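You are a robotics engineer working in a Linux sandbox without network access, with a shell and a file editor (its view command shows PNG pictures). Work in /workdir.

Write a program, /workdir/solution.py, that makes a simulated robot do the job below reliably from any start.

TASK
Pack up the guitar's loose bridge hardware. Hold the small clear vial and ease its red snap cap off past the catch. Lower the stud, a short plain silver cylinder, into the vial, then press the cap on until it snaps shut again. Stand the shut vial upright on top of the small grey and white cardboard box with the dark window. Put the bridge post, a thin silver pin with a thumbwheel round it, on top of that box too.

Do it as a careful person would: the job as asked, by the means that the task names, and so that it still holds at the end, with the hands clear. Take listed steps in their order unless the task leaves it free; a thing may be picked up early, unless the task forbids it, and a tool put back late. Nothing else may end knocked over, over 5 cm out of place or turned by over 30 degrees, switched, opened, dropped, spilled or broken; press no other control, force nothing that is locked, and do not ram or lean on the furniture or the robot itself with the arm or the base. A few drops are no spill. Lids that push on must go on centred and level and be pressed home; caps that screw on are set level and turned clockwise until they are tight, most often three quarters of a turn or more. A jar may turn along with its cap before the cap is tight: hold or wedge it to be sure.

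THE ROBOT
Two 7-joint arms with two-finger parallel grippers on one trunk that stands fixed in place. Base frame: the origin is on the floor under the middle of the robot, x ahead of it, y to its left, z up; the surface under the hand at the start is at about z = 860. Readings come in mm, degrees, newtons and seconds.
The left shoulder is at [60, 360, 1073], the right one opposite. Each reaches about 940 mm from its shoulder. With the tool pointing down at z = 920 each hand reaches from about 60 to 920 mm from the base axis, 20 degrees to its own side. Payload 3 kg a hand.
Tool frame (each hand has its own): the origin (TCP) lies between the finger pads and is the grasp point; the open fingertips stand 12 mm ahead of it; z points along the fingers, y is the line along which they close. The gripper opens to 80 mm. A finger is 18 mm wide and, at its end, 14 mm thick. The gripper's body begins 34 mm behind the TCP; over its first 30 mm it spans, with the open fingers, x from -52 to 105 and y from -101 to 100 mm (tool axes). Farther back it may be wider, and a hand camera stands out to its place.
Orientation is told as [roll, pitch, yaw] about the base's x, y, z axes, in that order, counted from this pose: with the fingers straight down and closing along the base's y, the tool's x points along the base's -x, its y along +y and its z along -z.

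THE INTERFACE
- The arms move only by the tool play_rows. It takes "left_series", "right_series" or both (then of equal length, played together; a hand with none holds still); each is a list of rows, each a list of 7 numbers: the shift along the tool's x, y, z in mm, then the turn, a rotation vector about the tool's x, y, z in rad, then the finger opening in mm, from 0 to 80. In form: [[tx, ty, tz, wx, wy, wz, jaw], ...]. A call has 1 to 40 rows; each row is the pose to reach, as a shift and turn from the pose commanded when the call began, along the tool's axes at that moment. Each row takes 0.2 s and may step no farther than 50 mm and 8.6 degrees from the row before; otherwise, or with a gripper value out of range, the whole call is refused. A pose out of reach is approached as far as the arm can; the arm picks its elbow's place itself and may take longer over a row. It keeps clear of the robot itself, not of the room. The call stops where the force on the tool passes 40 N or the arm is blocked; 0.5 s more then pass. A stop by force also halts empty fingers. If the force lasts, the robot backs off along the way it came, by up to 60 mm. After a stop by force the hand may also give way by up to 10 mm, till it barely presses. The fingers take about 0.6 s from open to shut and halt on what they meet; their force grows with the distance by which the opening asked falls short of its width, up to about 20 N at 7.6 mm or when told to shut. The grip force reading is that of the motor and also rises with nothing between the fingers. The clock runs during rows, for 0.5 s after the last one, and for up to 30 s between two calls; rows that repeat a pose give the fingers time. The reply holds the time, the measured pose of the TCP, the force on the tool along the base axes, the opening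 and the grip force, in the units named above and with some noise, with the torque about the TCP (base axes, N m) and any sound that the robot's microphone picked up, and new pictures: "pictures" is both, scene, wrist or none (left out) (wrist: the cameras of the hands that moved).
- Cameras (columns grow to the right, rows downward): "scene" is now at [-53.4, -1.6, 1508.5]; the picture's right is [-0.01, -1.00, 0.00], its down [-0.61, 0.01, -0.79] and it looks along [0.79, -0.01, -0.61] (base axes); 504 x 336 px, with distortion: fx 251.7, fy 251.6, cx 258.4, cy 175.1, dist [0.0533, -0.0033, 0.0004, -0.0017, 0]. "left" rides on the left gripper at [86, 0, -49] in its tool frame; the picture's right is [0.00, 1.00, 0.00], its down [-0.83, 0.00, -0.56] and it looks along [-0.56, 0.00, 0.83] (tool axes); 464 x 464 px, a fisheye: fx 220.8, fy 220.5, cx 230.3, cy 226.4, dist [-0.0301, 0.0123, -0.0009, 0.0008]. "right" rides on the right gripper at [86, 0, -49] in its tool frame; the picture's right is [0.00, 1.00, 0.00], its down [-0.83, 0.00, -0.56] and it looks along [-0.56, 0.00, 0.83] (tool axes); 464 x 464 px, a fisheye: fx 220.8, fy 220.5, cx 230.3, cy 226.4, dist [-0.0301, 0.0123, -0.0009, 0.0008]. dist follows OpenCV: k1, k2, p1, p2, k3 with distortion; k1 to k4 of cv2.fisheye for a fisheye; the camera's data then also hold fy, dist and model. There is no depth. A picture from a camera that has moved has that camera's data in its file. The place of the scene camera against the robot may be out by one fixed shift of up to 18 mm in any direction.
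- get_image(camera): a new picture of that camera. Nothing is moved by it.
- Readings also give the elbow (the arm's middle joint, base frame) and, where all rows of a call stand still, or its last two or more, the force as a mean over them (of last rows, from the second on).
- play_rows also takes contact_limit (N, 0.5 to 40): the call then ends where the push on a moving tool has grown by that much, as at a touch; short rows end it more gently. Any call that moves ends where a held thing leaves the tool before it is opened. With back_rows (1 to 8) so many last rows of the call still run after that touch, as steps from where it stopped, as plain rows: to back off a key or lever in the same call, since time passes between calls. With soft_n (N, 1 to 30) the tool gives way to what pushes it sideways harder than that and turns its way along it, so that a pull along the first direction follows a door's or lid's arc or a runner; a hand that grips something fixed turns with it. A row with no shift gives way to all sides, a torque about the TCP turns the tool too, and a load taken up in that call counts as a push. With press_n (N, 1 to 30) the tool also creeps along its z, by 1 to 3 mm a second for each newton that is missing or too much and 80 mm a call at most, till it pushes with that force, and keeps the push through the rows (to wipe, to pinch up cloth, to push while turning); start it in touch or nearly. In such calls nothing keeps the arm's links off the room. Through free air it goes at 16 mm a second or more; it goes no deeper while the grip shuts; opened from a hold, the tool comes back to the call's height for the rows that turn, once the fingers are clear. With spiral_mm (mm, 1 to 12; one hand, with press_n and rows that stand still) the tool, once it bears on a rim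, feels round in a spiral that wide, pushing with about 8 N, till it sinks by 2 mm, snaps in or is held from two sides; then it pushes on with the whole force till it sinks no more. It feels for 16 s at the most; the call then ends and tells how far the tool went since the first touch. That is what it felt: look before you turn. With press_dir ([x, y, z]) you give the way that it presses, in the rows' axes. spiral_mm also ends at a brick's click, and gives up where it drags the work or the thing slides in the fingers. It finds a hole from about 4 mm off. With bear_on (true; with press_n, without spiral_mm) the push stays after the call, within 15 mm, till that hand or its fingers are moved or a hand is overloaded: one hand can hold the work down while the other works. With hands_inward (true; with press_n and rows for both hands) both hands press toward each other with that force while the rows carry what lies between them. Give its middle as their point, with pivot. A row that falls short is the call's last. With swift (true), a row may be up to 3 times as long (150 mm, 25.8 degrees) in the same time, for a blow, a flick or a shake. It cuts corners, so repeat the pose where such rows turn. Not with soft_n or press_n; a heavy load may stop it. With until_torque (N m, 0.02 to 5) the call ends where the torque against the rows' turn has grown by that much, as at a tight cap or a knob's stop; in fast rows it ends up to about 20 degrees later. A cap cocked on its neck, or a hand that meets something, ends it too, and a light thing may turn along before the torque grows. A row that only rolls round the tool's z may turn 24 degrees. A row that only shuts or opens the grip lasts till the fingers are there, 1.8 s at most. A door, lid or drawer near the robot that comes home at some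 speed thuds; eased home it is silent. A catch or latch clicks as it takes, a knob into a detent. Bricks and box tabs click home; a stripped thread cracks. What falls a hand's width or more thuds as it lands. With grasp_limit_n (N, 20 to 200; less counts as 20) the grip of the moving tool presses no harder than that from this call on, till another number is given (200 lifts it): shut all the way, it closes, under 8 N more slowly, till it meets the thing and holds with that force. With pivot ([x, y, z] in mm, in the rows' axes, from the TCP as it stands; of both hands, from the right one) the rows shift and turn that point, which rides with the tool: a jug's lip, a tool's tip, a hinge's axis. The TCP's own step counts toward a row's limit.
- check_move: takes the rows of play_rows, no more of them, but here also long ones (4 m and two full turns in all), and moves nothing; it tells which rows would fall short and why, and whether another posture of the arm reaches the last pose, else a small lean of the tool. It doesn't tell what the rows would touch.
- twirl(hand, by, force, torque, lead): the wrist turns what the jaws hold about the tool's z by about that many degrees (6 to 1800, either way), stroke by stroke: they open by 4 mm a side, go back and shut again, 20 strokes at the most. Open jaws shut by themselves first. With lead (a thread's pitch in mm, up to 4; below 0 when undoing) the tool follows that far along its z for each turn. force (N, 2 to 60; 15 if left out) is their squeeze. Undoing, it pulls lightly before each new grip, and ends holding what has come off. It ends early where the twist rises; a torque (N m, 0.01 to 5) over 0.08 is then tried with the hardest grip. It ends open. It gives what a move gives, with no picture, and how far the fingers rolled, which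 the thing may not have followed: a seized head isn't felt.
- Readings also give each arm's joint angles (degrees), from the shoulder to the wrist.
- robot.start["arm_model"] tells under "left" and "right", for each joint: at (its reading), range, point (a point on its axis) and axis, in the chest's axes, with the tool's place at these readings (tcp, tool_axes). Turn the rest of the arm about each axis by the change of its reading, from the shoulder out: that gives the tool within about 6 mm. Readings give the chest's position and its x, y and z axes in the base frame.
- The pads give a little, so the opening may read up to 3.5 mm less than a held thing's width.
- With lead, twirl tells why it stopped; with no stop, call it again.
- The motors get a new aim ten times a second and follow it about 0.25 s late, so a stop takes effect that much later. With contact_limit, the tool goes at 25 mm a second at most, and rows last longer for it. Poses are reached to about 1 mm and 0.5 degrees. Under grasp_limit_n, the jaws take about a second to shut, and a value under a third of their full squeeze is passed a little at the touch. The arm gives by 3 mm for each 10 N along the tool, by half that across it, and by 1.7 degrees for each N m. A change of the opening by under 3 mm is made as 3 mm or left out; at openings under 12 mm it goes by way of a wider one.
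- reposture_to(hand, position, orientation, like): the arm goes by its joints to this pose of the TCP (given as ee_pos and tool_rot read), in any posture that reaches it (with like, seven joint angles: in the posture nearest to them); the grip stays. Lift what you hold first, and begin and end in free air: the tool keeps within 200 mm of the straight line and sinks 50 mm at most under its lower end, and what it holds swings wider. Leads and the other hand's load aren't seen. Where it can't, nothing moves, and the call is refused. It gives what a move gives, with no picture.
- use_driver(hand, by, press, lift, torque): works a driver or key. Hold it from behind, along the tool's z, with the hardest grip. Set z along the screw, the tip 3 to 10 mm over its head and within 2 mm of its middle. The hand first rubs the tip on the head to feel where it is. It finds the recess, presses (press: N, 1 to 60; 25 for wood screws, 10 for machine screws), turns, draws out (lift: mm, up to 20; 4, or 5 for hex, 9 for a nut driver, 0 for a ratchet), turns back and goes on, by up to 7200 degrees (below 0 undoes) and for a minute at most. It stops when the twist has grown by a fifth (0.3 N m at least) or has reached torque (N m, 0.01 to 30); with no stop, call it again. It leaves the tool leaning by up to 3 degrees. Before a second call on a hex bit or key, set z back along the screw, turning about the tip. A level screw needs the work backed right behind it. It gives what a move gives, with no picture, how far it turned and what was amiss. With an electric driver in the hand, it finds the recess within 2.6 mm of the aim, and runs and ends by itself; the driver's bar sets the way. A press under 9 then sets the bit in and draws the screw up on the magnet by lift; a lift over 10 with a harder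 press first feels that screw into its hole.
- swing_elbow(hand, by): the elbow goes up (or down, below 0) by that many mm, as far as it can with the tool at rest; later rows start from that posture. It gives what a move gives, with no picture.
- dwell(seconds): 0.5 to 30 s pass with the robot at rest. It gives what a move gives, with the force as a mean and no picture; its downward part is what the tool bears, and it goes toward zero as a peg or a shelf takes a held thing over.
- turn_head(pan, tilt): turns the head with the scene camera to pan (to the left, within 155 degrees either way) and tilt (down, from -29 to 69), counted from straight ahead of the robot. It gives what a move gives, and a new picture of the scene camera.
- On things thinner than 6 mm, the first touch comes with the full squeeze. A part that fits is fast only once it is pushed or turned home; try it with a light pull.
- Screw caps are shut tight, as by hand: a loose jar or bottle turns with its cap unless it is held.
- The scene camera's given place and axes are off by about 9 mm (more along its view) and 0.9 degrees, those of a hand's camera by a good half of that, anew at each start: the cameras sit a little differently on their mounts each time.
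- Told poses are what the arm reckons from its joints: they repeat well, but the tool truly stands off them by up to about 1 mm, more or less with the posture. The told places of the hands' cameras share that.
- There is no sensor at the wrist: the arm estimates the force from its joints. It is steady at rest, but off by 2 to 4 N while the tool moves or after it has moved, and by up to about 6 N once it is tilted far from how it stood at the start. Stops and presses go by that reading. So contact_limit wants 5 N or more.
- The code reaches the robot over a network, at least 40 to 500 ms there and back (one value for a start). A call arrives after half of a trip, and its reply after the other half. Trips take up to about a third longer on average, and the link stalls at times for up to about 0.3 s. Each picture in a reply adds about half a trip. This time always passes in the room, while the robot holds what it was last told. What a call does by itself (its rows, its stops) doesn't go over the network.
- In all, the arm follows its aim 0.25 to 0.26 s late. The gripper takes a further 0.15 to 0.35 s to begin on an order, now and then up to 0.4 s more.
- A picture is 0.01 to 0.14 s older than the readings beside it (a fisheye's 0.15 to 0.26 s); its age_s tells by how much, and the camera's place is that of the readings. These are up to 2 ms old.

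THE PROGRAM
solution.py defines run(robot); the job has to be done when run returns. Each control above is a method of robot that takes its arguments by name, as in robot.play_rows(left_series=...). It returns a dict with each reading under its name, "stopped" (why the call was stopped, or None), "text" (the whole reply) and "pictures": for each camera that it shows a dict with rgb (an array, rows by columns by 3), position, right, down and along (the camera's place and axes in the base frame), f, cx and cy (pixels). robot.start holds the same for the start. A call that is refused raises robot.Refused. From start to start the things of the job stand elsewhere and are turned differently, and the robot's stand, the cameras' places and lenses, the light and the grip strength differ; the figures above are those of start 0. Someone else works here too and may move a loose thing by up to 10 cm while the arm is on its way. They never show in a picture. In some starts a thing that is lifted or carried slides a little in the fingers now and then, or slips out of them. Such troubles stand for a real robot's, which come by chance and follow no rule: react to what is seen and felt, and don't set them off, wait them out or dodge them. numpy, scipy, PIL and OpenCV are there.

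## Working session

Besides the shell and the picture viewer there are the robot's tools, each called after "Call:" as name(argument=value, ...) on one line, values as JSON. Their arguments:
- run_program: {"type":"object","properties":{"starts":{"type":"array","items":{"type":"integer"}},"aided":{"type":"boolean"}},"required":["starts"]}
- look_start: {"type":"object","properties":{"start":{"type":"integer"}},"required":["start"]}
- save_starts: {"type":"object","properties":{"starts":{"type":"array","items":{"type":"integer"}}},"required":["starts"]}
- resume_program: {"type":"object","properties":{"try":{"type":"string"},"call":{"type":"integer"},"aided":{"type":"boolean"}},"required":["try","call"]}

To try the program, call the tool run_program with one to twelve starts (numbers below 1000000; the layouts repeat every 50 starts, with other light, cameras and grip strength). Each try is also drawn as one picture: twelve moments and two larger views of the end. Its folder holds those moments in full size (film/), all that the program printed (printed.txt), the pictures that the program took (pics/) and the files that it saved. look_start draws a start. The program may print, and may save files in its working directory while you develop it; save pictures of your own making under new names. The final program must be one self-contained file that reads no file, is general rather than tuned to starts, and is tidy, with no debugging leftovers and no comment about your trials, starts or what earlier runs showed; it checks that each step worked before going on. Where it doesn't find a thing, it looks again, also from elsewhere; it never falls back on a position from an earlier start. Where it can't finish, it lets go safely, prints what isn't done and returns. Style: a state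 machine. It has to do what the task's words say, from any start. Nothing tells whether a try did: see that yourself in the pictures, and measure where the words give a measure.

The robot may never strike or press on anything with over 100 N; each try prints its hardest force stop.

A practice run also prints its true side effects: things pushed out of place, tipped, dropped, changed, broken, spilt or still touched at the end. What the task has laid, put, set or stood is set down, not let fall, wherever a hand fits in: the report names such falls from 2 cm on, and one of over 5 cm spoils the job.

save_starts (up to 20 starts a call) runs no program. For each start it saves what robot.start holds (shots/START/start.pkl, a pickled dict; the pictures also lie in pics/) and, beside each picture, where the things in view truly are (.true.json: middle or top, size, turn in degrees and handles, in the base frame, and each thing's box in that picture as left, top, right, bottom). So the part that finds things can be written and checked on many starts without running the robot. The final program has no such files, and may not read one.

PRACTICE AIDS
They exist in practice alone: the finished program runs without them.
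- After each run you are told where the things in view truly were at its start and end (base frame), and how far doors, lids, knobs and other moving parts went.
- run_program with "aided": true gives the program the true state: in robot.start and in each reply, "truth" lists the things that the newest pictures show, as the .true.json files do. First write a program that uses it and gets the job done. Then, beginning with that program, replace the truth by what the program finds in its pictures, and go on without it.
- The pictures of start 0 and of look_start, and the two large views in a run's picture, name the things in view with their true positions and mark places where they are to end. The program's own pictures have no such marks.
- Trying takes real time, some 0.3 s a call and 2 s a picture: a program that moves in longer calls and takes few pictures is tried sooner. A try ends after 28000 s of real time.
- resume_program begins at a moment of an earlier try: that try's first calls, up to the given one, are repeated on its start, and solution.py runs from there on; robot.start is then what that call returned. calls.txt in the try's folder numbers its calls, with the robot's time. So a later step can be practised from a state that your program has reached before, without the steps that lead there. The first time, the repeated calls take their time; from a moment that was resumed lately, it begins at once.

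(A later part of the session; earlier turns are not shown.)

View /workdir/dev/m.png

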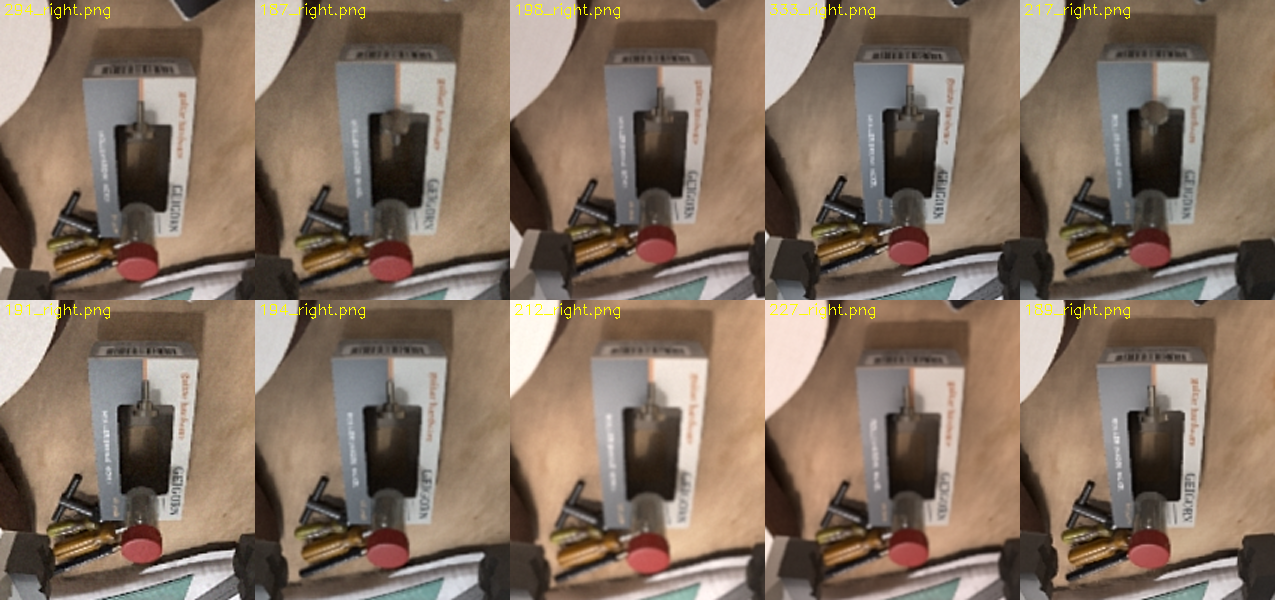

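Call:
run_program(starts=[2030,2081,2132,2183,2234,2285,2336,2387,2438,2489,2505,2556])

```text
start 2030: the program ran to its end; ended at 324 s after 183 calls; force stops 0; side effects: none; picture: runs/032_start2030/film.png
truly, at the start (base frame, mm): fret wire vial middle [450.0, 100.0, 878.0], turned -90.0 degrees; tailpiece stud middle [747.0, -210.0, 868.0], turned -90.0 degrees; bridge box middle [698.0, -262.0, 876.0], turned -68.0 degrees; bridge post middle [496.0, 368.0, 867.0], turned 170.0 degrees; unfinished guitar body middle [498.0, -340.0, 899.0], turned -95.0 degrees; green pencil middle [559.0, -467.0, 925.0], turned 121.0 degrees; maple headstock veneer middle [645.0, 380.0, 861.0], turned -93.0 degrees; drill chuck key middle [682.0, -350.0, 869.0], turned -180.0 degrees; test box toggle switch middle [653.0, -130.0, 908.0], turned to 32.0 degrees (shut 32.0, open -32.0); body routing template middle [421.0, -238.0, 868.0], turned -90.0 degrees; box flap middle [673.0, -203.0, 877.0], turned to -0.0 degrees (shut 0.0, open 150.0); small yellow screwdriver middle [693.0, -366.0, 866.0], turned 43.0 degrees; red vial cap middle [450.0, 100.0, 902.0], turned -90.0 degrees; amber screwdriver middle [714.0, -370.0, 868.0], turned 53.0 degrees; black humbucker pickup middle [770.0, 220.0, 869.0], turned -69.0 degrees; glue brush middle [750.0, 421.0, 867.0], turned -77.0 degrees
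truly, at the end (base frame, mm): fret wire vial middle [711.0, -297.0, 911.0], turned 90.0 degrees; tailpiece stud middle [711.0, -298.0, 904.0], turned 92.0 degrees; bridge box middle [698.0, -262.0, 876.0], turned -68.0 degrees; bridge post middle [682.0, -222.0, 900.0], turned 107.0 degrees; red vial cap middle [711.0, -297.0, 935.0], turned 90.0 degrees; box flap middle [673.0, -203.0, 877.0], turned to 0.0 degrees (shut 0.0, open 150.0); test box toggle switch middle [653.0, -130.0, 908.0], turned to 32.0 degrees (shut 32.0, open -32.0); pickup test box middle [689.0, -103.0, 880.0], turned -122.0 degrees; test box level knob middle [702.0, -78.0, 903.0], turned to 0.0 degrees (shut 0.0, open 270.0); drill chuck key middle [682.0, -350.0, 869.0], turned -180.0 degrees; small yellow screwdriver middle [693.0, -366.0, 866.0], turned 43.0 degrees; amber screwdriver middle [714.0, -370.0, 868.0], turned 53.0 degrees; long steel ruler middle [872.0, -314.0, 886.0], turned -107.0 degrees; vernier caliper middle [612.0, -42.0, 866.0], turned -106.0 degrees; cavity cover template middle [595.0, -50.0, 862.0], turned -90.0 degrees; black centre punch middle [707.0, -423.0, 865.0], turned -123.0 degrees
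truly, parts that move: test box toggle switch turns from 32 (shut) to -32 (open) degrees: 32 at the start, 32 to 32 on the way, 32 at the end; box flap turns from 0 (shut) to 150 (open) degrees: -0 at the start, -0 to -0 on the way, 0 at the end; middle bench drawer slides from 0 (shut) to 340 (open) mm: 0 at the start, 0 to 0 on the way, 0 at the end; test box level knob turns from 0 (shut) to 270 (open) degrees: 0 at the start, 0 to 0 on the way, 0 at the end; caliper slider slides from 0 (shut) to 110 (open) mm: -0 at the start, -0 to -0 on the way, -0 at the end; bench lamp switch turns from -28 (shut) to 28 (open) degrees: 28 at the start, 28 to 28 on the way, 28 at the end; ceiling spotlight switch turns from -28 (shut) to 28 (open) degrees: 28 at the start, 28 to 28 on the way, 28 at the end; notebook cover turns from 0 (shut) to 175 (open) degrees: -0 at the start, -0 to -0 on the way, -0 at the end
The job is done.

start 2081: the program ran to its end; ended at 472 s after 250 calls; force stops 0; side effects: none; picture: runs/032_start2081/film.png
truly, at the start (base frame, mm): fret wire vial middle [500.0, 100.0, 878.0], turned -90.0 degrees; tailpiece stud middle [797.0, -210.0, 868.0], turned -90.0 degrees; bridge box middle [748.0, -262.0, 876.0], turned -68.0 degrees; bridge post middle [416.0, 295.0, 867.0], turned 101.0 degrees; unfinished guitar body middle [548.0, -340.0, 899.0], turned -95.0 degrees; green pencil middle [609.0, -467.0, 925.0], turned 121.0 degrees; red vial cap middle [500.0, 100.0, 902.0], turned -90.0 degrees; drill chuck key middle [732.0, -351.0, 869.0], turned -180.0 degrees; body routing template middle [470.0, -238.0, 868.0], turned -90.0 degrees; small yellow screwdriver middle [743.0, -367.0, 866.0], turned 43.0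 degrees; box flap middle [723.0, -203.0, 877.0], turned to -0.0 degrees (shut 0.0, open 150.0); amber screwdriver middle [764.0, -371.0, 868.0], turned 53.0 degrees; black centre punch middle [756.0, -424.0, 865.0], turned -123.0 degrees; green set square middle [776.0, -561.0, 908.0], turned -134.0 degrees; pickup test box middle [739.0, -103.0, 880.0], turned -122.0 degrees; test box level knob middle [752.0, -78.0, 903.0], turned to 0.0 degrees (shut 0.0, open 270.0)
truly, at the end (base frame, mm): fret wire vial middle [761.0, -298.0, 911.0], turned 89.0 degrees; tailpiece stud middle [761.0, -298.0, 904.0], turned 93.0 degrees; bridge box middle [748.0, -262.0, 876.0], turned -68.0 degrees; bridge post middle [733.0, -226.0, 901.0], turned 144.0 degrees; red vial cap middle [761.0, -298.0, 935.0], turned 89.0 degrees; box flap middle [723.0, -203.0, 877.0], turned to -0.0 degrees (shut 0.0, open 150.0); test box toggle switch middle [703.0, -130.0, 908.0], turned to 32.0 degrees (shut 32.0, open -32.0); pickup test box middle [739.0, -103.0, 880.0], turned -122.0 degrees; test box level knob middle [752.0, -78.0, 903.0], turned to 0.0 degrees (shut 0.0, open 270.0); drill chuck key middle [732.0, -351.0, 869.0], turned -180.0 degrees; small yellow screwdriver middle [743.0, -367.0, 866.0], turned 43.0 degrees; amber screwdriver middle [764.0, -371.0, 868.0], turned 53.0 degrees; long steel ruler middle [922.0, -314.0, 886.0], turned -107.0 degrees; cavity cover template middle [645.0, -50.0, 862.0], turned -90.0 degrees; vernier caliper middle [662.0, -42.0, 866.0], turned -106.0 degrees; black centre punch middle [756.0, -424.0, 865.0], turned -123.0 degrees
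truly, parts that move: box flap turns from 0 (shut) to 150 (open) degrees: -0 at the start, -0 to -0 on the way, -0 at the end; test box level knob turns from 0 (shut) to 270 (open) degrees: 0 at the start, 0 to 0 on the way, 0 at the end; middle bench drawer slides from 0 (shut) to 340 (open) mm: 0 at the start, 0 to 0 on the way, 0 at the end; caliper slider slides from 0 (shut) to 110 (open) mm: -0 at the start, -0 to -0 on the way, -0 at the end; test box toggle switch turns from 32 (shut) to -32 (open) degrees: 32 at the start, 32 to 32 on the way, 32 at the end; notebook cover turns from 0 (shut) to 175 (open) degrees: -0 at the start, -0 to -0 on the way, -0 at the end; right bench drawer slides from 0 (shut) to 340 (open) mm: 62 at the start, 62 to 62 on the way, 62 at the end
take_post: the fingers didn't get round the post
put_post: the post slipped out of the right hand
The job is done.

start 2132: the program ran to its end; ended at 255 s after 164 calls; force stops 0; side effects: none; picture: runs/032_start2132/film.png
truly, at the start (base frame, mm): fret wire vial middle [450.0, 100.0, 878.0], turned -90.0 degrees; tailpiece stud middle [747.0, -210.0, 868.0], turned -90.0 degrees; bridge box middle [698.0, -262.0, 876.0], turned -68.0 degrees; bridge post middle [549.0, 139.0, 867.0], turned -18.0 degrees; body routing template middle [421.0, -238.0, 868.0], turned -90.0 degrees; unfinished guitar body middle [498.0, -340.0, 899.0], turned -95.0 degrees; red vial cap middle [450.0, 100.0, 902.0], turned -90.0 degrees; box flap middle [673.0, -203.0, 877.0], turned to -0.0 degrees (shut 0.0, open 150.0); green pencil middle [559.0, -467.0, 925.0], turned 121.0 degrees; caliper slider middle [634.0, 11.0, 867.0], slid to -0.0 (shut 0.0, open 110.0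); cavity cover template middle [595.0, -50.0, 862.0], turned -90.0 degrees; pickup test box middle [689.0, -103.0, 880.0], turned -122.0 degrees; test box level knob middle [702.0, -78.0, 903.0], turned to 0.0 degrees (shut 0.0, open 270.0); drill chuck key middle [682.0, -350.0, 869.0], turned -180.0 degrees; vernier caliper middle [612.0, -42.0, 866.0], turned -106.0 degrees; small yellow screwdriver middle [693.0, -366.0, 866.0], turned 43.0 degrees
truly, at the end (base frame, mm): fret wire vial middle [710.0, -297.0, 911.0], turned 89.0 degrees; tailpiece stud middle [710.0, -298.0, 904.0], turned 88.0 degrees; bridge box middle [698.0, -262.0, 876.0], turned -68.0 degrees; bridge post middle [683.0, -222.0, 900.0], turned 113.0 degrees; red vial cap middle [710.0, -297.0, 935.0], turned 90.0 degrees; box flap middle [673.0, -203.0, 877.0], turned to 0.0 degrees (shut 0.0, open 150.0); test box toggle switch middle [653.0, -130.0, 908.0], turned to 32.0 degrees (shut 32.0, open -32.0); pickup test box middle [689.0, -103.0, 880.0], turned -122.0 degrees; test box level knob middle [702.0, -78.0, 903.0], turned to 0.0 degrees (shut 0.0, open 270.0); drill chuck key middle [682.0, -350.0, 869.0], turned -180.0 degrees; small yellow screwdriver middle [693.0, -366.0, 866.0], turned 43.0 degrees; amber screwdriver middle [714.0, -370.0, 868.0], turned 53.0 degrees; long steel ruler middle [872.0, -314.0, 886.0], turned -107.0 degrees; vernier caliper middle [612.0, -42.0, 866.0], turned -106.0 degrees; cavity cover template middle [595.0, -50.0, 862.0], turned -90.0 degrees; black centre punch middle [707.0, -423.0, 865.0], turned -123.0 degrees
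truly, parts that move: box flap turns from 0 (shut) to 150 (open) degrees: -0 at the start, -0 to -0 on the way, 0 at the end; caliper slider slides from 0 (shut) to 110 (open) mm: -0 at the start, -0 to -0 on the way, -0 at the end; test box level knob turns from 0 (shut) to 270 (open) degrees: 0 at the start, 0 to 0 on the way, 0 at the end; test box toggle switch turns from 32 (shut) to -32 (open) degrees: 32 at the start, 32 to 32 on the way, 32 at the end; middle bench drawer slides from 0 (shut) to 340 (open) mm: 0 at the start, 0 to 0 on the way, 0 at the end; bench lamp switch turns from -28 (shut) to 28 (open) degrees: 28 at the start, 28 to 28 on the way, 28 at the end; ceiling spotlight switch turns from -28 (shut) to 28 (open) degrees: 28 at the start, 28 to 28 on the way, 28 at the end; notebook cover turns from 0 (shut) to 175 (open) degrees: -0 at the start, -0 to -0 on the way, -0 at the end
The job is done.

start 2183: the program ran to its end; ended at 292 s after 178 calls; force stops 0; side effects: none; picture: runs/032_start2183/film.png
truly, at the start (base frame, mm): fret wire vial middle [450.0, 50.0, 878.0], turned -90.0 degrees; tailpiece stud middle [747.0, -260.0, 868.0], turned -90.0 degrees; bridge box middle [698.0, -312.0, 876.0], turned -68.0 degrees; bridge post middle [437.0, 360.0, 867.0], turned -111.0 degrees; unfinished guitar body middle [498.0, -390.0, 899.0], turned -95.0 degrees; red vial cap middle [450.0, 50.0, 902.0], turned -90.0 degrees; green pencil middle [559.0, -517.0, 925.0], turned 121.0 degrees; box flap middle [673.0, -253.0, 877.0], turned to -0.0 degrees (shut 0.0, open 150.0); drill chuck key middle [682.0, -401.0, 869.0], turned -180.0 degrees; small yellow screwdriver middle [693.0, -417.0, 866.0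], turned 43.0 degrees; amber screwdriver middle [714.0, -421.0, 868.0], turned 53.0 degrees; maple headstock veneer middle [645.0, 330.0, 861.0], turned -93.0 degrees; body routing template middle [420.0, -288.0, 868.0], turned -90.0 degrees; black centre punch middle [706.0, -474.0, 865.0], turned -123.0 degrees; pickup test box middle [689.0, -153.0, 880.0], turned -122.0 degrees; test box level knob middle [702.0, -128.0, 903.0], turned to 0.0 degrees (shut 0.0, open 270.0)
truly, at the end (base frame, mm): fret wire vial middle [710.0, -346.0, 911.0], turned 90.0 degrees; tailpiece stud middle [711.0, -346.0, 904.0], turned 96.0 degrees; bridge box middle [698.0, -312.0, 876.0], turned -68.0 degrees; bridge post middle [683.0, -272.0, 900.0], turned 111.0 degrees; red vial cap middle [710.0, -346.0, 935.0], turned 89.0 degrees; box flap middle [673.0, -253.0, 877.0], turned to -0.0 degrees (shut 0.0, open 150.0); test box toggle switch middle [653.0, -180.0, 908.0], turned to 32.0 degrees (shut 32.0, open -32.0); pickup test box middle [689.0, -153.0, 880.0], turned -122.0 degrees; test box level knob middle [702.0, -128.0, 903.0], turned to 0.0 degrees (shut 0.0, open 270.0); drill chuck key middle [682.0, -401.0, 869.0], turned -180.0 degrees; small yellow screwdriver middle [693.0, -417.0, 866.0], turned 43.0 degrees; amber screwdriver middle [714.0, -421.0, 868.0], turned 53.0 degrees; long steel ruler middle [872.0, -364.0, 886.0], turned -107.0 degrees; vernier caliper middle [612.0, -92.0, 866.0], turned -106.0 degrees; cavity cover template middle [595.0, -100.0, 862.0], turned -90.0 degrees; black centre punch middle [706.0, -474.0, 865.0], turned -123.0 degrees
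truly, parts that move: box flap turns from 0 (shut) to 150 (open) degrees: -0 at the start, -0 to -0 on the way, -0 at the end; test box level knob turns from 0 (shut) to 270 (open) degrees: 0 at the start, 0 to 0 on the way, 0 at the end; test box toggle switch turns from 32 (shut) to -32 (open) degrees: 32 at the start, 32 to 32 on the way, 32 at the end; caliper slider slides from 0 (shut) to 110 (open) mm: -0 at the start, -0 to -0 on the way, -0 at the end; middle bench drawer slides from 0 (shut) to 340 (open) mm: 0 at the start, 0 to 0 on the way, 0 at the end; ceiling spotlight switch turns from -28 (shut) to 28 (open) degrees: 28 at the start, 28 to 28 on the way, 28 at the end; bench lamp switch turns from -28 (shut) to 28 (open) degrees: 28 at the start, 28 to 28 on the way, 28 at the end
The job is done.

start 2234: the program ran to its end; ended at 297 s after 184 calls; force stops 0; side effects: none; picture: runs/032_start2234/film.png
truly, at the start (base frame, mm): fret wire vial middle [450.0, 50.0, 878.0], turned -90.0 degrees; tailpiece stud middle [747.0, -260.0, 868.0], turned -90.0 degrees; bridge box middle [698.0, -312.0, 876.0], turned -68.0 degrees; bridge post middle [510.0, 408.0, 867.0], turned 113.0 degrees; red vial cap middle [450.0, 50.0, 902.0], turned -90.0 degrees; maple headstock veneer middle [645.0, 330.0, 861.0], turned -93.0 degrees; box flap middle [673.0, -253.0, 877.0], turned to -0.0 degrees (shut 0.0, open 150.0); unfinished guitar body middle [498.0, -390.0, 899.0], turned -95.0 degrees; black humbucker pickup middle [770.0, 170.0, 869.0], turned -69.0 degrees; green pencil middle [559.0, -517.0, 925.0], turned 121.0 degrees; drill chuck key middle [682.0, -401.0, 869.0], turned -180.0 degrees; glue brush middle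 [750.0, 370.0, 867.0], turned -77.0 degrees; small yellow screwdriver middle [693.0, -417.0, 866.0], turned 43.0 degrees; caliper slider middle [634.0, -39.0, 867.0], slid to -0.0 (shut 0.0, open 110.0); test box level knob middle [702.0, -128.0, 903.0], turned to 0.0 degrees (shut 0.0, open 270.0); amber screwdriver middle [714.0, -421.0, 868.0], turned 53.0 degrees
truly, at the end (base frame, mm): fret wire vial middle [710.0, -346.0, 911.0], turned 88.0 degrees; tailpiece stud middle [708.0, -345.0, 904.0], turned 95.0 degrees; bridge box middle [698.0, -312.0, 876.0], turned -68.0 degrees; bridge post middle [687.0, -285.0, 900.0], turned -70.0 degrees; red vial cap middle [710.0, -346.0, 935.0], turned 88.0 degrees; box flap middle [673.0, -253.0, 877.0], turned to -0.0 degrees (shut 0.0, open 150.0); test box toggle switch middle [653.0, -180.0, 908.0], turned to 32.0 degrees (shut 32.0, open -32.0); pickup test box middle [689.0, -153.0, 880.0], turned -122.0 degrees; test box level knob middle [702.0, -128.0, 903.0], turned to 0.0 degrees (shut 0.0, open 270.0); drill chuck key middle [682.0, -401.0, 869.0], turned -180.0 degrees; small yellow screwdriver middle [693.0, -417.0, 866.0], turned 43.0 degrees; amber screwdriver middle [714.0, -421.0, 868.0], turned 53.0 degrees; vernier caliper middle [612.0, -92.0, 866.0], turned -106.0 degrees; cavity cover template middle [595.0, -100.0, 862.0], turned -90.0 degrees; long steel ruler middle [872.0, -364.0, 886.0], turned -107.0 degrees; black centre punch middle [706.0, -474.0, 865.0], turned -123.0 degrees
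truly, parts that move: box flap turns from 0 (shut) to 150 (open) degrees: -0 at the start, -0 to -0 on the way, -0 at the end; caliper slider slides from 0 (shut) to 110 (open) mm: -0 at the start, -0 to -0 on the way, -0 at the end; test box level knob turns from 0 (shut) to 270 (open) degrees: 0 at the start, 0 to 0 on the way, 0 at the end; middle bench drawer slides from 0 (shut) to 340 (open) mm: 0 at the start, 0 to 0 on the way, 0 at the end; test box toggle switch turns from 32 (shut) to -32 (open) degrees: 32 at the start, 32 to 32 on the way, 32 at the end; bench lamp switch turns from -28 (shut) to 28 (open) degrees: 28 at the start, 28 to 28 on the way, 28 at the end; notebook cover turns from 0 (shut) to 175 (open) degrees: -0 at the start, -0 to -0 on the way, -0 at the end
The job is done.

start 2285: the program ran to its end; ended at 327 s after 162 calls; force stops 0; side effects: none; picture: runs/032_start2285/film.png
truly, at the start (base frame, mm): fret wire vial middle [500.0, 100.0, 878.0], turned -90.0 degrees; tailpiece stud middle [797.0, -210.0, 868.0], turned -90.0 degrees; bridge box middle [748.0, -262.0, 876.0], turned -68.0 degrees; bridge post middle [398.0, 133.0, 867.0], turned -54.0 degrees; unfinished guitar body middle [548.0, -340.0, 899.0], turned -95.0 degrees; body routing template middle [470.0, -238.0, 868.0], turned -90.0 degrees; red vial cap middle [500.0, 100.0, 902.0], turned -90.0 degrees; green pencil middle [609.0, -467.0, 925.0], turned 121.0 degrees; box flap middle [723.0, -203.0, 877.0], turned to -0.0 degrees (shut 0.0, open 150.0); drill chuck key middle [732.0, -351.0, 869.0], turned -180.0 degrees; small yellow screwdriver middle [743.0, -367.0, 866.0], turned 43.0 degrees; pickup test box middle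 [739.0, -103.0, 880.0], turned -122.0 degrees; test box level knob middle [752.0, -78.0, 903.0], turned to 0.0 degrees (shut 0.0, open 270.0); cavity cover template middle [645.0, -50.0, 862.0], turned -90.0 degrees; amber screwdriver middle [764.0, -371.0, 868.0], turned 53.0 degrees; vernier caliper middle [662.0, -42.0, 866.0], turned -106.0 degrees
truly, at the end (base frame, mm): fret wire vial middle [763.0, -299.0, 911.0], turned 90.0 degrees; tailpiece stud middle [763.0, -300.0, 904.0], turned 88.0 degrees; bridge box middle [748.0, -262.0, 876.0], turned -68.0 degrees; bridge post middle [731.0, -224.0, 900.0], turned 113.0 degrees; red vial cap middle [763.0, -299.0, 935.0], turned 99.0 degrees; box flap middle [723.0, -203.0, 877.0], turned to -0.0 degrees (shut 0.0, open 150.0); test box toggle switch middle [703.0, -130.0, 908.0], turned to 32.0 degrees (shut 32.0, open -32.0); pickup test box middle [739.0, -103.0, 880.0], turned -122.0 degrees; test box level knob middle [752.0, -78.0, 903.0], turned to 0.0 degrees (shut 0.0, open 270.0); drill chuck key middle [732.0, -351.0, 869.0], turned -180.0 degrees; small yellow screwdriver middle [743.0, -367.0, 866.0], turned 43.0 degrees; amber screwdriver middle [764.0, -371.0, 868.0], turned 53.0 degrees; long steel ruler middle [922.0, -314.0, 886.0], turned -107.0 degrees; cavity cover template middle [645.0, -50.0, 862.0], turned -90.0 degrees; vernier caliper middle [662.0, -42.0, 866.0], turned -106.0 degrees; black centre punch middle [756.0, -424.0, 865.0], turned -123.0 degrees
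truly, parts that move: box flap turns from 0 (shut) to 150 (open) degrees: -0 at the start, -0 to -0 on the way, -0 at the end; test box level knob turns from 0 (shut) to 270 (open) degrees: 0 at the start, 0 to 0 on the way, 0 at the end; middle bench drawer slides from 0 (shut) to 340 (open) mm: 0 at the start, 0 to 0 on the way, 0 at the end; caliper slider slides from 0 (shut) to 110 (open) mm: -0 at the start, -0 to -0 on the way, -0 at the end; test box toggle switch turns from 32 (shut) to -32 (open) degrees: 32 at the start, 32 to 32 on the way, 32 at the end; notebook cover turns from 0 (shut) to 175 (open) degrees: -0 at the start, -0 to -0 on the way, -0 at the end; right bench drawer slides from 0 (shut) to 340 (open) mm: 62 at the start, 62 to 62 on the way, 62 at the end
The job is done.

start 2336: the program ran to its end; ended at 254 s after 156 calls; force stops 0; side effects: none; picture: runs/032_start2336/film.png
truly, at the start (base frame, mm): fret wire vial middle [500.0, 100.0, 878.0], turned -90.0 degrees; tailpiece stud middle [797.0, -210.0, 868.0], turned -90.0 degrees; bridge box middle [748.0, -262.0, 876.0], turned -68.0 degrees; bridge post middle [386.0, 257.0, 867.0], turned -137.0 degrees; red vial cap middle [500.0, 100.0, 902.0], turned -90.0 degrees; unfinished guitar body middle [548.0, -340.0, 899.0], turned -95.0 degrees; body routing template middle [470.0, -238.0, 868.0], turned -90.0 degrees; box flap middle [723.0, -203.0, 877.0], turned to -0.0 degrees (shut 0.0, open 150.0); test box level knob middle [752.0, -78.0, 903.0], turned to 0.0 degrees (shut 0.0, open 270.0); cavity cover template middle [645.0, -50.0, 862.0], turned -90.0 degrees; pickup test box middle [739.0, -103.0, 880.0], turned -122.0 degrees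; vernier caliper middle [662.0, -42.0, 866.0], turned -106.0 degrees; green pencil middle [609.0, -467.0, 925.0], turned 121.0 degrees; drill chuck key middle [732.0, -351.0, 869.0], turned -180.0 degrees; maple headstock veneer middle [695.0, 380.0, 861.0], turned -93.0 degrees; small yellow screwdriver middle [743.0, -367.0, 866.0], turned 43.0 degrees
truly, at the end (base frame, mm): fret wire vial middle [761.0, -298.0, 911.0], turned 89.0 degrees; tailpiece stud middle [761.0, -298.0, 904.0], turned 93.0 degrees; bridge box middle [748.0, -262.0, 876.0], turned -68.0 degrees; bridge post middle [732.0, -226.0, 900.0], turned 114.0 degrees; red vial cap middle [761.0, -298.0, 935.0], turned 83.0 degrees; box flap middle [723.0, -203.0, 877.0], turned to -0.0 degrees (shut 0.0, open 150.0); test box toggle switch middle [703.0, -130.0, 908.0], turned to 32.0 degrees (shut 32.0, open -32.0); pickup test box middle [739.0, -103.0, 880.0], turned -122.0 degrees; test box level knob middle [752.0, -78.0, 903.0], turned to 0.0 degrees (shut 0.0, open 270.0); drill chuck key middle [732.0, -351.0, 869.0], turned -180.0 degrees; small yellow screwdriver middle [743.0, -367.0, 866.0], turned 43.0 degrees; amber screwdriver middle [764.0, -371.0, 868.0], turned 53.0 degrees; long steel ruler middle [922.0, -314.0, 886.0], turned -107.0 degrees; vernier caliper middle [662.0, -42.0, 866.0], turned -106.0 degrees; cavity cover template middle [645.0, -50.0, 862.0], turned -90.0 degrees; black centre punch middle [756.0, -424.0, 865.0], turned -123.0 degrees
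truly, parts that move: box flap turns from 0 (shut) to 150 (open) degrees: -0 at the start, -0 to -0 on the way, -0 at the end; test box level knob turns from 0 (shut) to 270 (open) degrees: 0 at the start, 0 to 0 on the way, 0 at the end; middle bench drawer slides from 0 (shut) to 340 (open) mm: 0 at the start, 0 to 0 on the way, 0 at the end; caliper slider slides from 0 (shut) to 110 (open) mm: -0 at the start, -0 to -0 on the way, -0 at the end; test box toggle switch turns from 32 (shut) to -32 (open) degrees: 32 at the start, 32 to 32 on the way, 32 at the end; notebook cover turns from 0 (shut) to 175 (open) degrees: -0 at the start, -0 to -0 on the way, -0 at the end; right bench drawer slides from 0 (shut) to 340 (open) mm: 62 at the start, 62 to 62 on the way, 62 at the end
The job is done.

start 2387: the program ran to its end; ended at 367 s after 206 calls; force stops 0; side effects: none; picture: runs/032_start2387/film.png
truly, at the start (base frame, mm): fret wire vial middle [500.0, 100.0, 878.0], turned -90.0 degrees; tailpiece stud middle [797.0, -210.0, 868.0], turned -90.0 degrees; bridge box middle [748.0, -262.0, 876.0], turned -68.0 degrees; bridge post middle [604.0, 224.0, 867.0], turned 176.0 degrees; unfinished guitar body middle [548.0, -340.0, 899.0], turned -95.0 degrees; green pencil middle [609.0, -467.0, 925.0], turned 121.0 degrees; body routing template middle [471.0, -238.0, 868.0], turned -90.0 degrees; red vial cap middle [500.0, 100.0, 902.0], turned -90.0 degrees; drill chuck key middle [732.0, -350.0, 869.0], turned -180.0 degrees; box flap middle [723.0, -203.0, 877.0], turned to -0.0 degrees (shut 0.0, open 150.0); small yellow screwdriver middle [743.0, -366.0, 866.0], turned 43.0 degrees; amber screwdriver middle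 [764.0, -370.0, 868.0], turned 53.0 degrees; black centre punch middle [757.0, -423.0, 865.0], turned -123.0 degrees; pickup test box middle [739.0, -103.0, 880.0], turned -122.0 degrees; test box level knob middle [752.0, -78.0, 903.0], turned to 0.0 degrees (shut 0.0, open 270.0); cavity cover template middle [645.0, -50.0, 862.0], turned -90.0 degrees
truly, at the end (base frame, mm): fret wire vial middle [762.0, -297.0, 911.0], turned 89.0 degrees; tailpiece stud middle [763.0, -297.0, 904.0], turned 93.0 degrees; bridge box middle [748.0, -262.0, 876.0], turned -68.0 degrees; bridge post middle [737.0, -230.0, 900.0], turned 22.0 degrees; red vial cap middle [762.0, -297.0, 935.0], turned 90.0 degrees; box flap middle [723.0, -203.0, 877.0], turned to 0.0 degrees (shut 0.0, open 150.0); test box toggle switch middle [703.0, -130.0, 908.0], turned to 32.0 degrees (shut 32.0, open -32.0); pickup test box middle [739.0, -103.0, 880.0], turned -122.0 degrees; test box level knob middle [752.0, -78.0, 903.0], turned to 0.0 degrees (shut 0.0, open 270.0); drill chuck key middle [732.0, -350.0, 869.0], turned -180.0 degrees; small yellow screwdriver middle [743.0, -366.0, 866.0], turned 43.0 degrees; amber screwdriver middle [764.0, -370.0, 868.0], turned 53.0 degrees; long steel ruler middle [922.0, -314.0, 886.0], turned -107.0 degrees; vernier caliper middle [662.0, -42.0, 866.0], turned -106.0 degrees; cavity cover template middle [645.0, -50.0, 862.0], turned -90.0 degrees; black centre punch middle [757.0, -423.0, 865.0], turned -123.0 degrees
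truly, parts that move: box flap turns from 0 (shut) to 150 (open) degrees: -0 at the start, -0 to -0 on the way, 0 at the end; test box level knob turns from 0 (shut) to 270 (open) degrees: 0 at the start, 0 to 0 on the way, 0 at the end; middle bench drawer slides from 0 (shut) to 340 (open) mm: 0 at the start, 0 to 0 on the way, 0 at the end; test box toggle switch turns from 32 (shut) to -32 (open) degrees: 32 at the start, 32 to 32 on the way, 32 at the end; caliper slider slides from 0 (shut) to 110 (open) mm: -0 at the start, -0 to -0 on the way, -0 at the end; notebook cover turns from 0 (shut) to 175 (open) degrees: -0 at the start, -0 to -0 on the way, -0 at the end; right bench drawer slides from 0 (shut) to 340 (open) mm: 62 at the start, 62 to 62 on the way, 62 at the end
take_post: the fingers didn't get round the post
The job is done.

start 2438: the program ran to its end; ended at 312 s after 159 calls; force stops 0; side effects: none; picture: runs/032_start2438/film.png
truly, at the start (base frame, mm): fret wire vial middle [450.0, 150.0, 878.0], turned -90.0 degrees; tailpiece stud middle [747.0, -160.0, 868.0], turned -90.0 degrees; bridge box middle [698.0, -212.0, 876.0], turned -68.0 degrees; bridge post middle [499.0, 222.0, 867.0], turned -105.0 degrees; red vial cap middle [450.0, 150.0, 902.0], turned -90.0 degrees; caliper slider middle [634.0, 61.0, 867.0], slid to -0.0 (shut 0.0, open 110.0); unfinished guitar body middle [498.0, -290.0, 899.0], turned -95.0 degrees; vernier caliper middle [612.0, 8.0, 866.0], turned -106.0 degrees; cavity cover template middle [595.0, 0.0, 862.0], turned -90.0 degrees; maple headstock veneer middle [645.0, 430.0, 861.0], turned -93.0 degrees; black humbucker pickup middle [770.0, 270.0, 869.0], turned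 -69.0 degrees; green pencil middle [559.0, -417.0, 925.0], turned 121.0 degrees; box flap middle [673.0, -153.0, 877.0], turned to -0.0 degrees (shut 0.0, open 150.0); test box level knob middle [702.0, -28.0, 903.0], turned to 0.0 degrees (shut 0.0, open 270.0); body routing template middle [421.0, -188.0, 868.0], turned -90.0 degrees; drill chuck key middle [682.0, -300.0, 869.0], turned -180.0 degrees
truly, at the end (base frame, mm): fret wire vial middle [711.0, -247.0, 911.0], turned 89.0 degrees; tailpiece stud middle [710.0, -247.0, 904.0], turned 85.0 degrees; bridge box middle [698.0, -212.0, 876.0], turned -68.0 degrees; bridge post middle [681.0, -173.0, 900.0], turned 114.0 degrees; red vial cap middle [711.0, -247.0, 935.0], turned 105.0 degrees; box flap middle [673.0, -153.0, 877.0], turned to 0.0 degrees (shut 0.0, open 150.0); test box toggle switch middle [653.0, -80.0, 908.0], turned to 32.0 degrees (shut 32.0, open -32.0); pickup test box middle [689.0, -53.0, 880.0], turned -122.0 degrees; test box level knob middle [702.0, -28.0, 903.0], turned to 0.0 degrees (shut 0.0, open 270.0); drill chuck key middle [682.0, -300.0, 869.0], turned -180.0 degrees; small yellow screwdriver middle [693.0, -316.0, 866.0], turned 43.0 degrees; amber screwdriver middle [714.0, -320.0, 868.0], turned 53.0 degrees; long steel ruler middle [872.0, -264.0, 886.0], turned -107.0 degrees; cavity cover template middle [595.0, 0.0, 862.0], turned -90.0 degrees; vernier caliper middle [612.0, 8.0, 866.0], turned -106.0 degrees; black centre punch middle [707.0, -373.0, 865.0], turned -123.0 degrees
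truly, parts that move: caliper slider slides from 0 (shut) to 110 (open) mm: -0 at the start, -0 to -0 on the way, -0 at the end; box flap turns from 0 (shut) to 150 (open) degrees: -0 at the start, -0 to -0 on the way, 0 at the end; test box level knob turns from 0 (shut) to 270 (open) degrees: 0 at the start, 0 to 0 on the way, 0 at the end; test box toggle switch turns from 32 (shut) to -32 (open) degrees: 32 at the start, 32 to 32 on the way, 32 at the end; middle bench drawer slides from 0 (shut) to 340 (open) mm: 0 at the start, 0 to 0 on the way, 0 at the end; bench lamp switch turns from -28 (shut) to 28 (open) degrees: 28 at the start, 28 to 28 on the way, 28 at the end; ceiling spotlight switch turns from -28 (shut) to 28 (open) degrees: 28 at the start, 28 to 28 on the way, 28 at the end; notebook cover turns from 0 (shut) to 175 (open) degrees: -0 at the start, -0 to -0 on the way, -0 at the end
The job is done.

start 2489: the program ran to its end; ended at 300 s after 186 calls; force stops 0; side effects: none; picture: runs/032_start2489/film.png
truly, at the start (base frame, mm): fret wire vial middle [500.0, 100.0, 878.0], turned -90.0 degrees; tailpiece stud middle [797.0, -210.0, 868.0], turned -90.0 degrees; bridge box middle [748.0, -262.0, 876.0], turned -68.0 degrees; bridge post middle [456.0, 225.0, 867.0], turned -56.0 degrees; red vial cap middle [500.0, 100.0, 902.0], turned -90.0 degrees; unfinished guitar body middle [548.0, -340.0, 899.0], turned -95.0 degrees; body routing template middle [470.0, -238.0, 868.0], turned -90.0 degrees; test box toggle switch middle [703.0, -130.0, 908.0], turned to 32.0 degrees (shut 32.0, open -32.0); maple headstock veneer middle [695.0, 380.0, 861.0], turned -93.0 degrees; box flap middle [723.0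, -203.0, 877.0], turned to -0.0 degrees (shut 0.0, open 150.0); black humbucker pickup middle [820.0, 220.0, 869.0], turned -69.0 degrees; green pencil middle [609.0, -467.0, 925.0], turned 121.0 degrees; caliper slider middle [684.0, 11.0, 867.0], slid to -0.0 (shut 0.0, open 110.0); cavity cover template middle [645.0, -50.0, 862.0], turned -90.0 degrees; pickup test box middle [739.0, -103.0, 880.0], turned -122.0 degrees; drill chuck key middle [732.0, -351.0, 869.0], turned -180.0 degrees
truly, at the end (base frame, mm): fret wire vial middle [762.0, -297.0, 911.0], turned 93.0 degrees; tailpiece stud middle [762.0, -297.0, 904.0], turned 92.0 degrees; bridge box middle [748.0, -262.0, 876.0], turned -68.0 degrees; bridge post middle [733.0, -223.0, 900.0], turned 114.0 degrees; red vial cap middle [762.0, -297.0, 935.0], turned 100.0 degrees; box flap middle [723.0, -203.0, 877.0], turned to 0.0 degrees (shut 0.0, open 150.0); test box toggle switch middle [703.0, -130.0, 908.0], turned to 32.0 degrees (shut 32.0, open -32.0); pickup test box middle [739.0, -103.0, 880.0], turned -122.0 degrees; test box level knob middle [752.0, -78.0, 903.0], turned to 0.0 degrees (shut 0.0, open 270.0); drill chuck key middle [732.0, -351.0, 869.0], turned -180.0 degrees; small yellow screwdriver middle [743.0, -367.0, 866.0], turned 43.0 degrees; amber screwdriver middle [764.0, -371.0, 868.0], turned 53.0 degrees; long steel ruler middle [922.0, -314.0, 886.0], turned -107.0 degrees; vernier caliper middle [662.0, -42.0, 866.0], turned -106.0 degrees; cavity cover template middle [645.0, -50.0, 862.0], turned -90.0 degrees; black centre punch middle [756.0, -424.0, 865.0], turned -123.0 degrees
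truly, parts that move: test box toggle switch turns from 32 (shut) to -32 (open) degrees: 32 at the start, 32 to 32 on the way, 32 at the end; box flap turns from 0 (shut) to 150 (open) degrees: -0 at the start, -0 to -0 on the way, 0 at the end; caliper slider slides from 0 (shut) to 110 (open) mm: -0 at the start, -0 to -0 on the way, -0 at the end; test box level knob turns from 0 (shut) to 270 (open) degrees: 0 at the start, 0 to 0 on the way, 0 at the end; middle bench drawer slides from 0 (shut) to 340 (open) mm: 0 at the start, 0 to 0 on the way, 0 at the end; notebook cover turns from 0 (shut) to 175 (open) degrees: -0 at the start, -0 to -0 on the way, -0 at the end; right bench drawer slides from 0 (shut) to 340 (open) mm: 62 at the start, 62 to 62 on the way, 62 at the end
put_post: the post slipped out of the right hand
The job is done.

start 2505: the program ran to its end; ended at 302 s after 162 calls; force stops 0; side effects: none; picture: runs/032_start2505/film.png
truly, at the start (base frame, mm): fret wire vial middle [500.0, 50.0, 878.0], turned -90.0 degrees; tailpiece stud middle [797.0, -260.0, 868.0], turned -90.0 degrees; bridge box middle [748.0, -312.0, 876.0], turned -68.0 degrees; bridge post middle [373.0, 117.0, 867.0], turned -47.0 degrees; unfinished guitar body middle [548.0, -390.0, 899.0], turned -95.0 degrees; red vial cap middle [500.0, 50.0, 902.0], turned -90.0 degrees; body routing template middle [471.0, -288.0, 868.0], turned -90.0 degrees; green pencil middle [609.0, -517.0, 925.0], turned 121.0 degrees; box flap middle [723.0, -253.0, 877.0], turned to -0.0 degrees (shut 0.0, open 150.0); drill chuck key middle [732.0, -400.0, 869.0], turned -180.0 degrees; maple headstock veneer middle [695.0, 330.0, 861.0], turned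 -93.0 degrees; small yellow screwdriver middle [743.0, -416.0, 866.0], turned 43.0 degrees; cavity cover template middle [645.0, -100.0, 862.0], turned -90.0 degrees; pickup test box middle [739.0, -153.0, 880.0], turned -122.0 degrees; test box level knob middle [752.0, -128.0, 903.0], turned to 0.0 degrees (shut 0.0, open 270.0); amber screwdriver middle [764.0, -420.0, 868.0], turned 53.0 degrees
truly, at the end (base frame, mm): fret wire vial middle [762.0, -348.0, 911.0], turned 91.0 degrees; tailpiece stud middle [764.0, -348.0, 904.0], turned 91.0 degrees; bridge box middle [748.0, -312.0, 876.0], turned -68.0 degrees; bridge post middle [730.0, -274.0, 900.0], turned 114.0 degrees; red vial cap middle [762.0, -348.0, 935.0], turned 90.0 degrees; box flap middle [724.0, -253.0, 877.0], turned to -0.0 degrees (shut 0.0, open 150.0); test box toggle switch middle [703.0, -180.0, 908.0], turned to 32.0 degrees (shut 32.0, open -32.0); pickup test box middle [739.0, -153.0, 880.0], turned -122.0 degrees; test box level knob middle [752.0, -128.0, 903.0], turned to 0.0 degrees (shut 0.0, open 270.0); drill chuck key middle [732.0, -400.0, 869.0], turned -180.0 degrees; small yellow screwdriver middle [743.0, -416.0, 866.0], turned 43.0 degrees; amber screwdriver middle [764.0, -420.0, 868.0], turned 53.0 degrees; long steel ruler middle [922.0, -364.0, 886.0], turned -107.0 degrees; cavity cover template middle [645.0, -100.0, 862.0], turned -90.0 degrees; vernier caliper middle [662.0, -92.0, 866.0], turned -106.0 degrees; black centre punch middle [757.0, -473.0, 865.0], turned -123.0 degrees
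truly, parts that move: box flap turns from 0 (shut) to 150 (open) degrees: -0 at the start, -0 to -0 on the way, -0 at the end; test box level knob turns from 0 (shut) to 270 (open) degrees: 0 at the start, 0 to 0 on the way, 0 at the end; test box toggle switch turns from 32 (shut) to -32 (open) degrees: 32 at the start, 32 to 32 on the way, 32 at the end; caliper slider slides from 0 (shut) to 110 (open) mm: -0 at the start, -0 to -0 on the way, -0 at the end; middle bench drawer slides from 0 (shut) to 340 (open) mm: 0 at the start, 0 to 0 on the way, 0 at the end; right bench drawer slides from 0 (shut) to 340 (open) mm: 62 at the start, 62 to 62 on the way, 62 at the end; notebook cover turns from 0 (shut) to 175 (open) degrees: -0 at the start, -0 to -0 on the way, -0 at the end; ceiling spotlight switch turns from -28 (shut) to 28 (open) degrees: 28 at the start, 28 to 28 on the way, 28 at the end
The job is done.

start 2556: the program ran to its end; ended at 316 s after 198 calls; force stops 0; side effects: none; picture: runs/032_start2556/film.png
truly, at the start (base frame, mm): fret wire vial middle [500.0, 100.0, 878.0], turned -90.0 degrees; tailpiece stud middle [797.0, -210.0, 868.0], turned -90.0 degrees; bridge box middle [748.0, -262.0, 876.0], turned -68.0 degrees; bridge post middle [433.0, 407.0, 867.0], turned 81.0 degrees; box flap middle [723.0, -203.0, 877.0], turned to -0.0 degrees (shut 0.0, open 150.0); unfinished guitar body middle [548.0, -340.0, 899.0], turned -95.0 degrees; red vial cap middle [500.0, 100.0, 902.0], turned -90.0 degrees; body routing template middle [470.0, -238.0, 868.0], turned -90.0 degrees; test box level knob middle [752.0, -78.0, 903.0], turned to 0.0 degrees (shut 0.0, open 270.0); pickup test box middle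 [739.0, -103.0, 880.0], turned -122.0 degrees; cavity cover template middle [645.0, -50.0, 862.0], turned -90.0 degrees; maple headstock veneer middle [695.0, 380.0, 861.0], turned -93.0 degrees; vernier caliper middle [662.0, -42.0, 866.0], turned -106.0 degrees; drill chuck key middle [732.0, -351.0, 869.0], turned -180.0 degrees; green pencil middle [609.0, -467.0, 925.0], turned 121.0 degrees; caliper slider middle [684.0, 11.0, 867.0], slid to -0.0 (shut 0.0, open 110.0)
truly, at the end (base frame, mm): fret wire vial middle [760.0, -297.0, 911.0], turned 90.0 degrees; tailpiece stud middle [758.0, -297.0, 904.0], turned 92.0 degrees; bridge box middle [748.0, -262.0, 876.0], turned -68.0 degrees; bridge post middle [739.0, -237.0, 900.0], turned -73.0 degrees; red vial cap middle [760.0, -297.0, 935.0], turned 90.0 degrees; box flap middle [723.0, -203.0, 877.0], turned to 0.0 degrees (shut 0.0, open 150.0); test box toggle switch middle [703.0, -130.0, 908.0], turned to 32.0 degrees (shut 32.0, open -32.0); pickup test box middle [739.0, -103.0, 880.0], turned -122.0 degrees; test box level knob middle [752.0, -78.0, 903.0], turned to 0.0 degrees (shut 0.0, open 270.0); drill chuck key middle [732.0, -351.0, 869.0], turned -180.0 degrees; small yellow screwdriver middle [743.0, -367.0, 866.0], turned 43.0 degrees; amber screwdriver middle [764.0, -371.0, 868.0], turned 53.0 degrees; long steel ruler middle [922.0, -314.0, 886.0], turned -107.0 degrees; vernier caliper middle [662.0, -42.0, 866.0], turned -106.0 degrees; cavity cover template middle [645.0, -50.0, 862.0], turned -90.0 degrees; black centre punch middle [756.0, -424.0, 865.0], turned -123.0 degrees
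truly, parts that move: box flap turns from 0 (shut) to 150 (open) degrees: -0 at the start, -0 to -0 on the way, 0 at the end; test box level knob turns from 0 (shut) to 270 (open) degrees: 0 at the start, 0 to 0 on the way, 0 at the end; caliper slider slides from 0 (shut) to 110 (open) mm: -0 at the start, -0 to -0 on the way, -0 at the end; test box toggle switch turns from 32 (shut) to -32 (open) degrees: 32 at the start, 32 to 32 on the way, 32 at the end; middle bench drawer slides from 0 (shut) to 340 (open) mm: 0 at the start, 0 to 0 on the way, 0 at the end; bench lamp switch turns from -28 (shut) to 28 (open) degrees: 28 at the start, 28 to 28 on the way, 28 at the end; ceiling spotlight switch turns from -28 (shut) to 28 (open) degrees: 28 at the start, 28 to 28 on the way, 28 at the end; notebook cover turns from 0 (shut) to 175 (open) degrees: -0 at the start, -0 to -0 on the way, -0 at the end
bring_round: the fingers didn't get round the post
The job is done.
```

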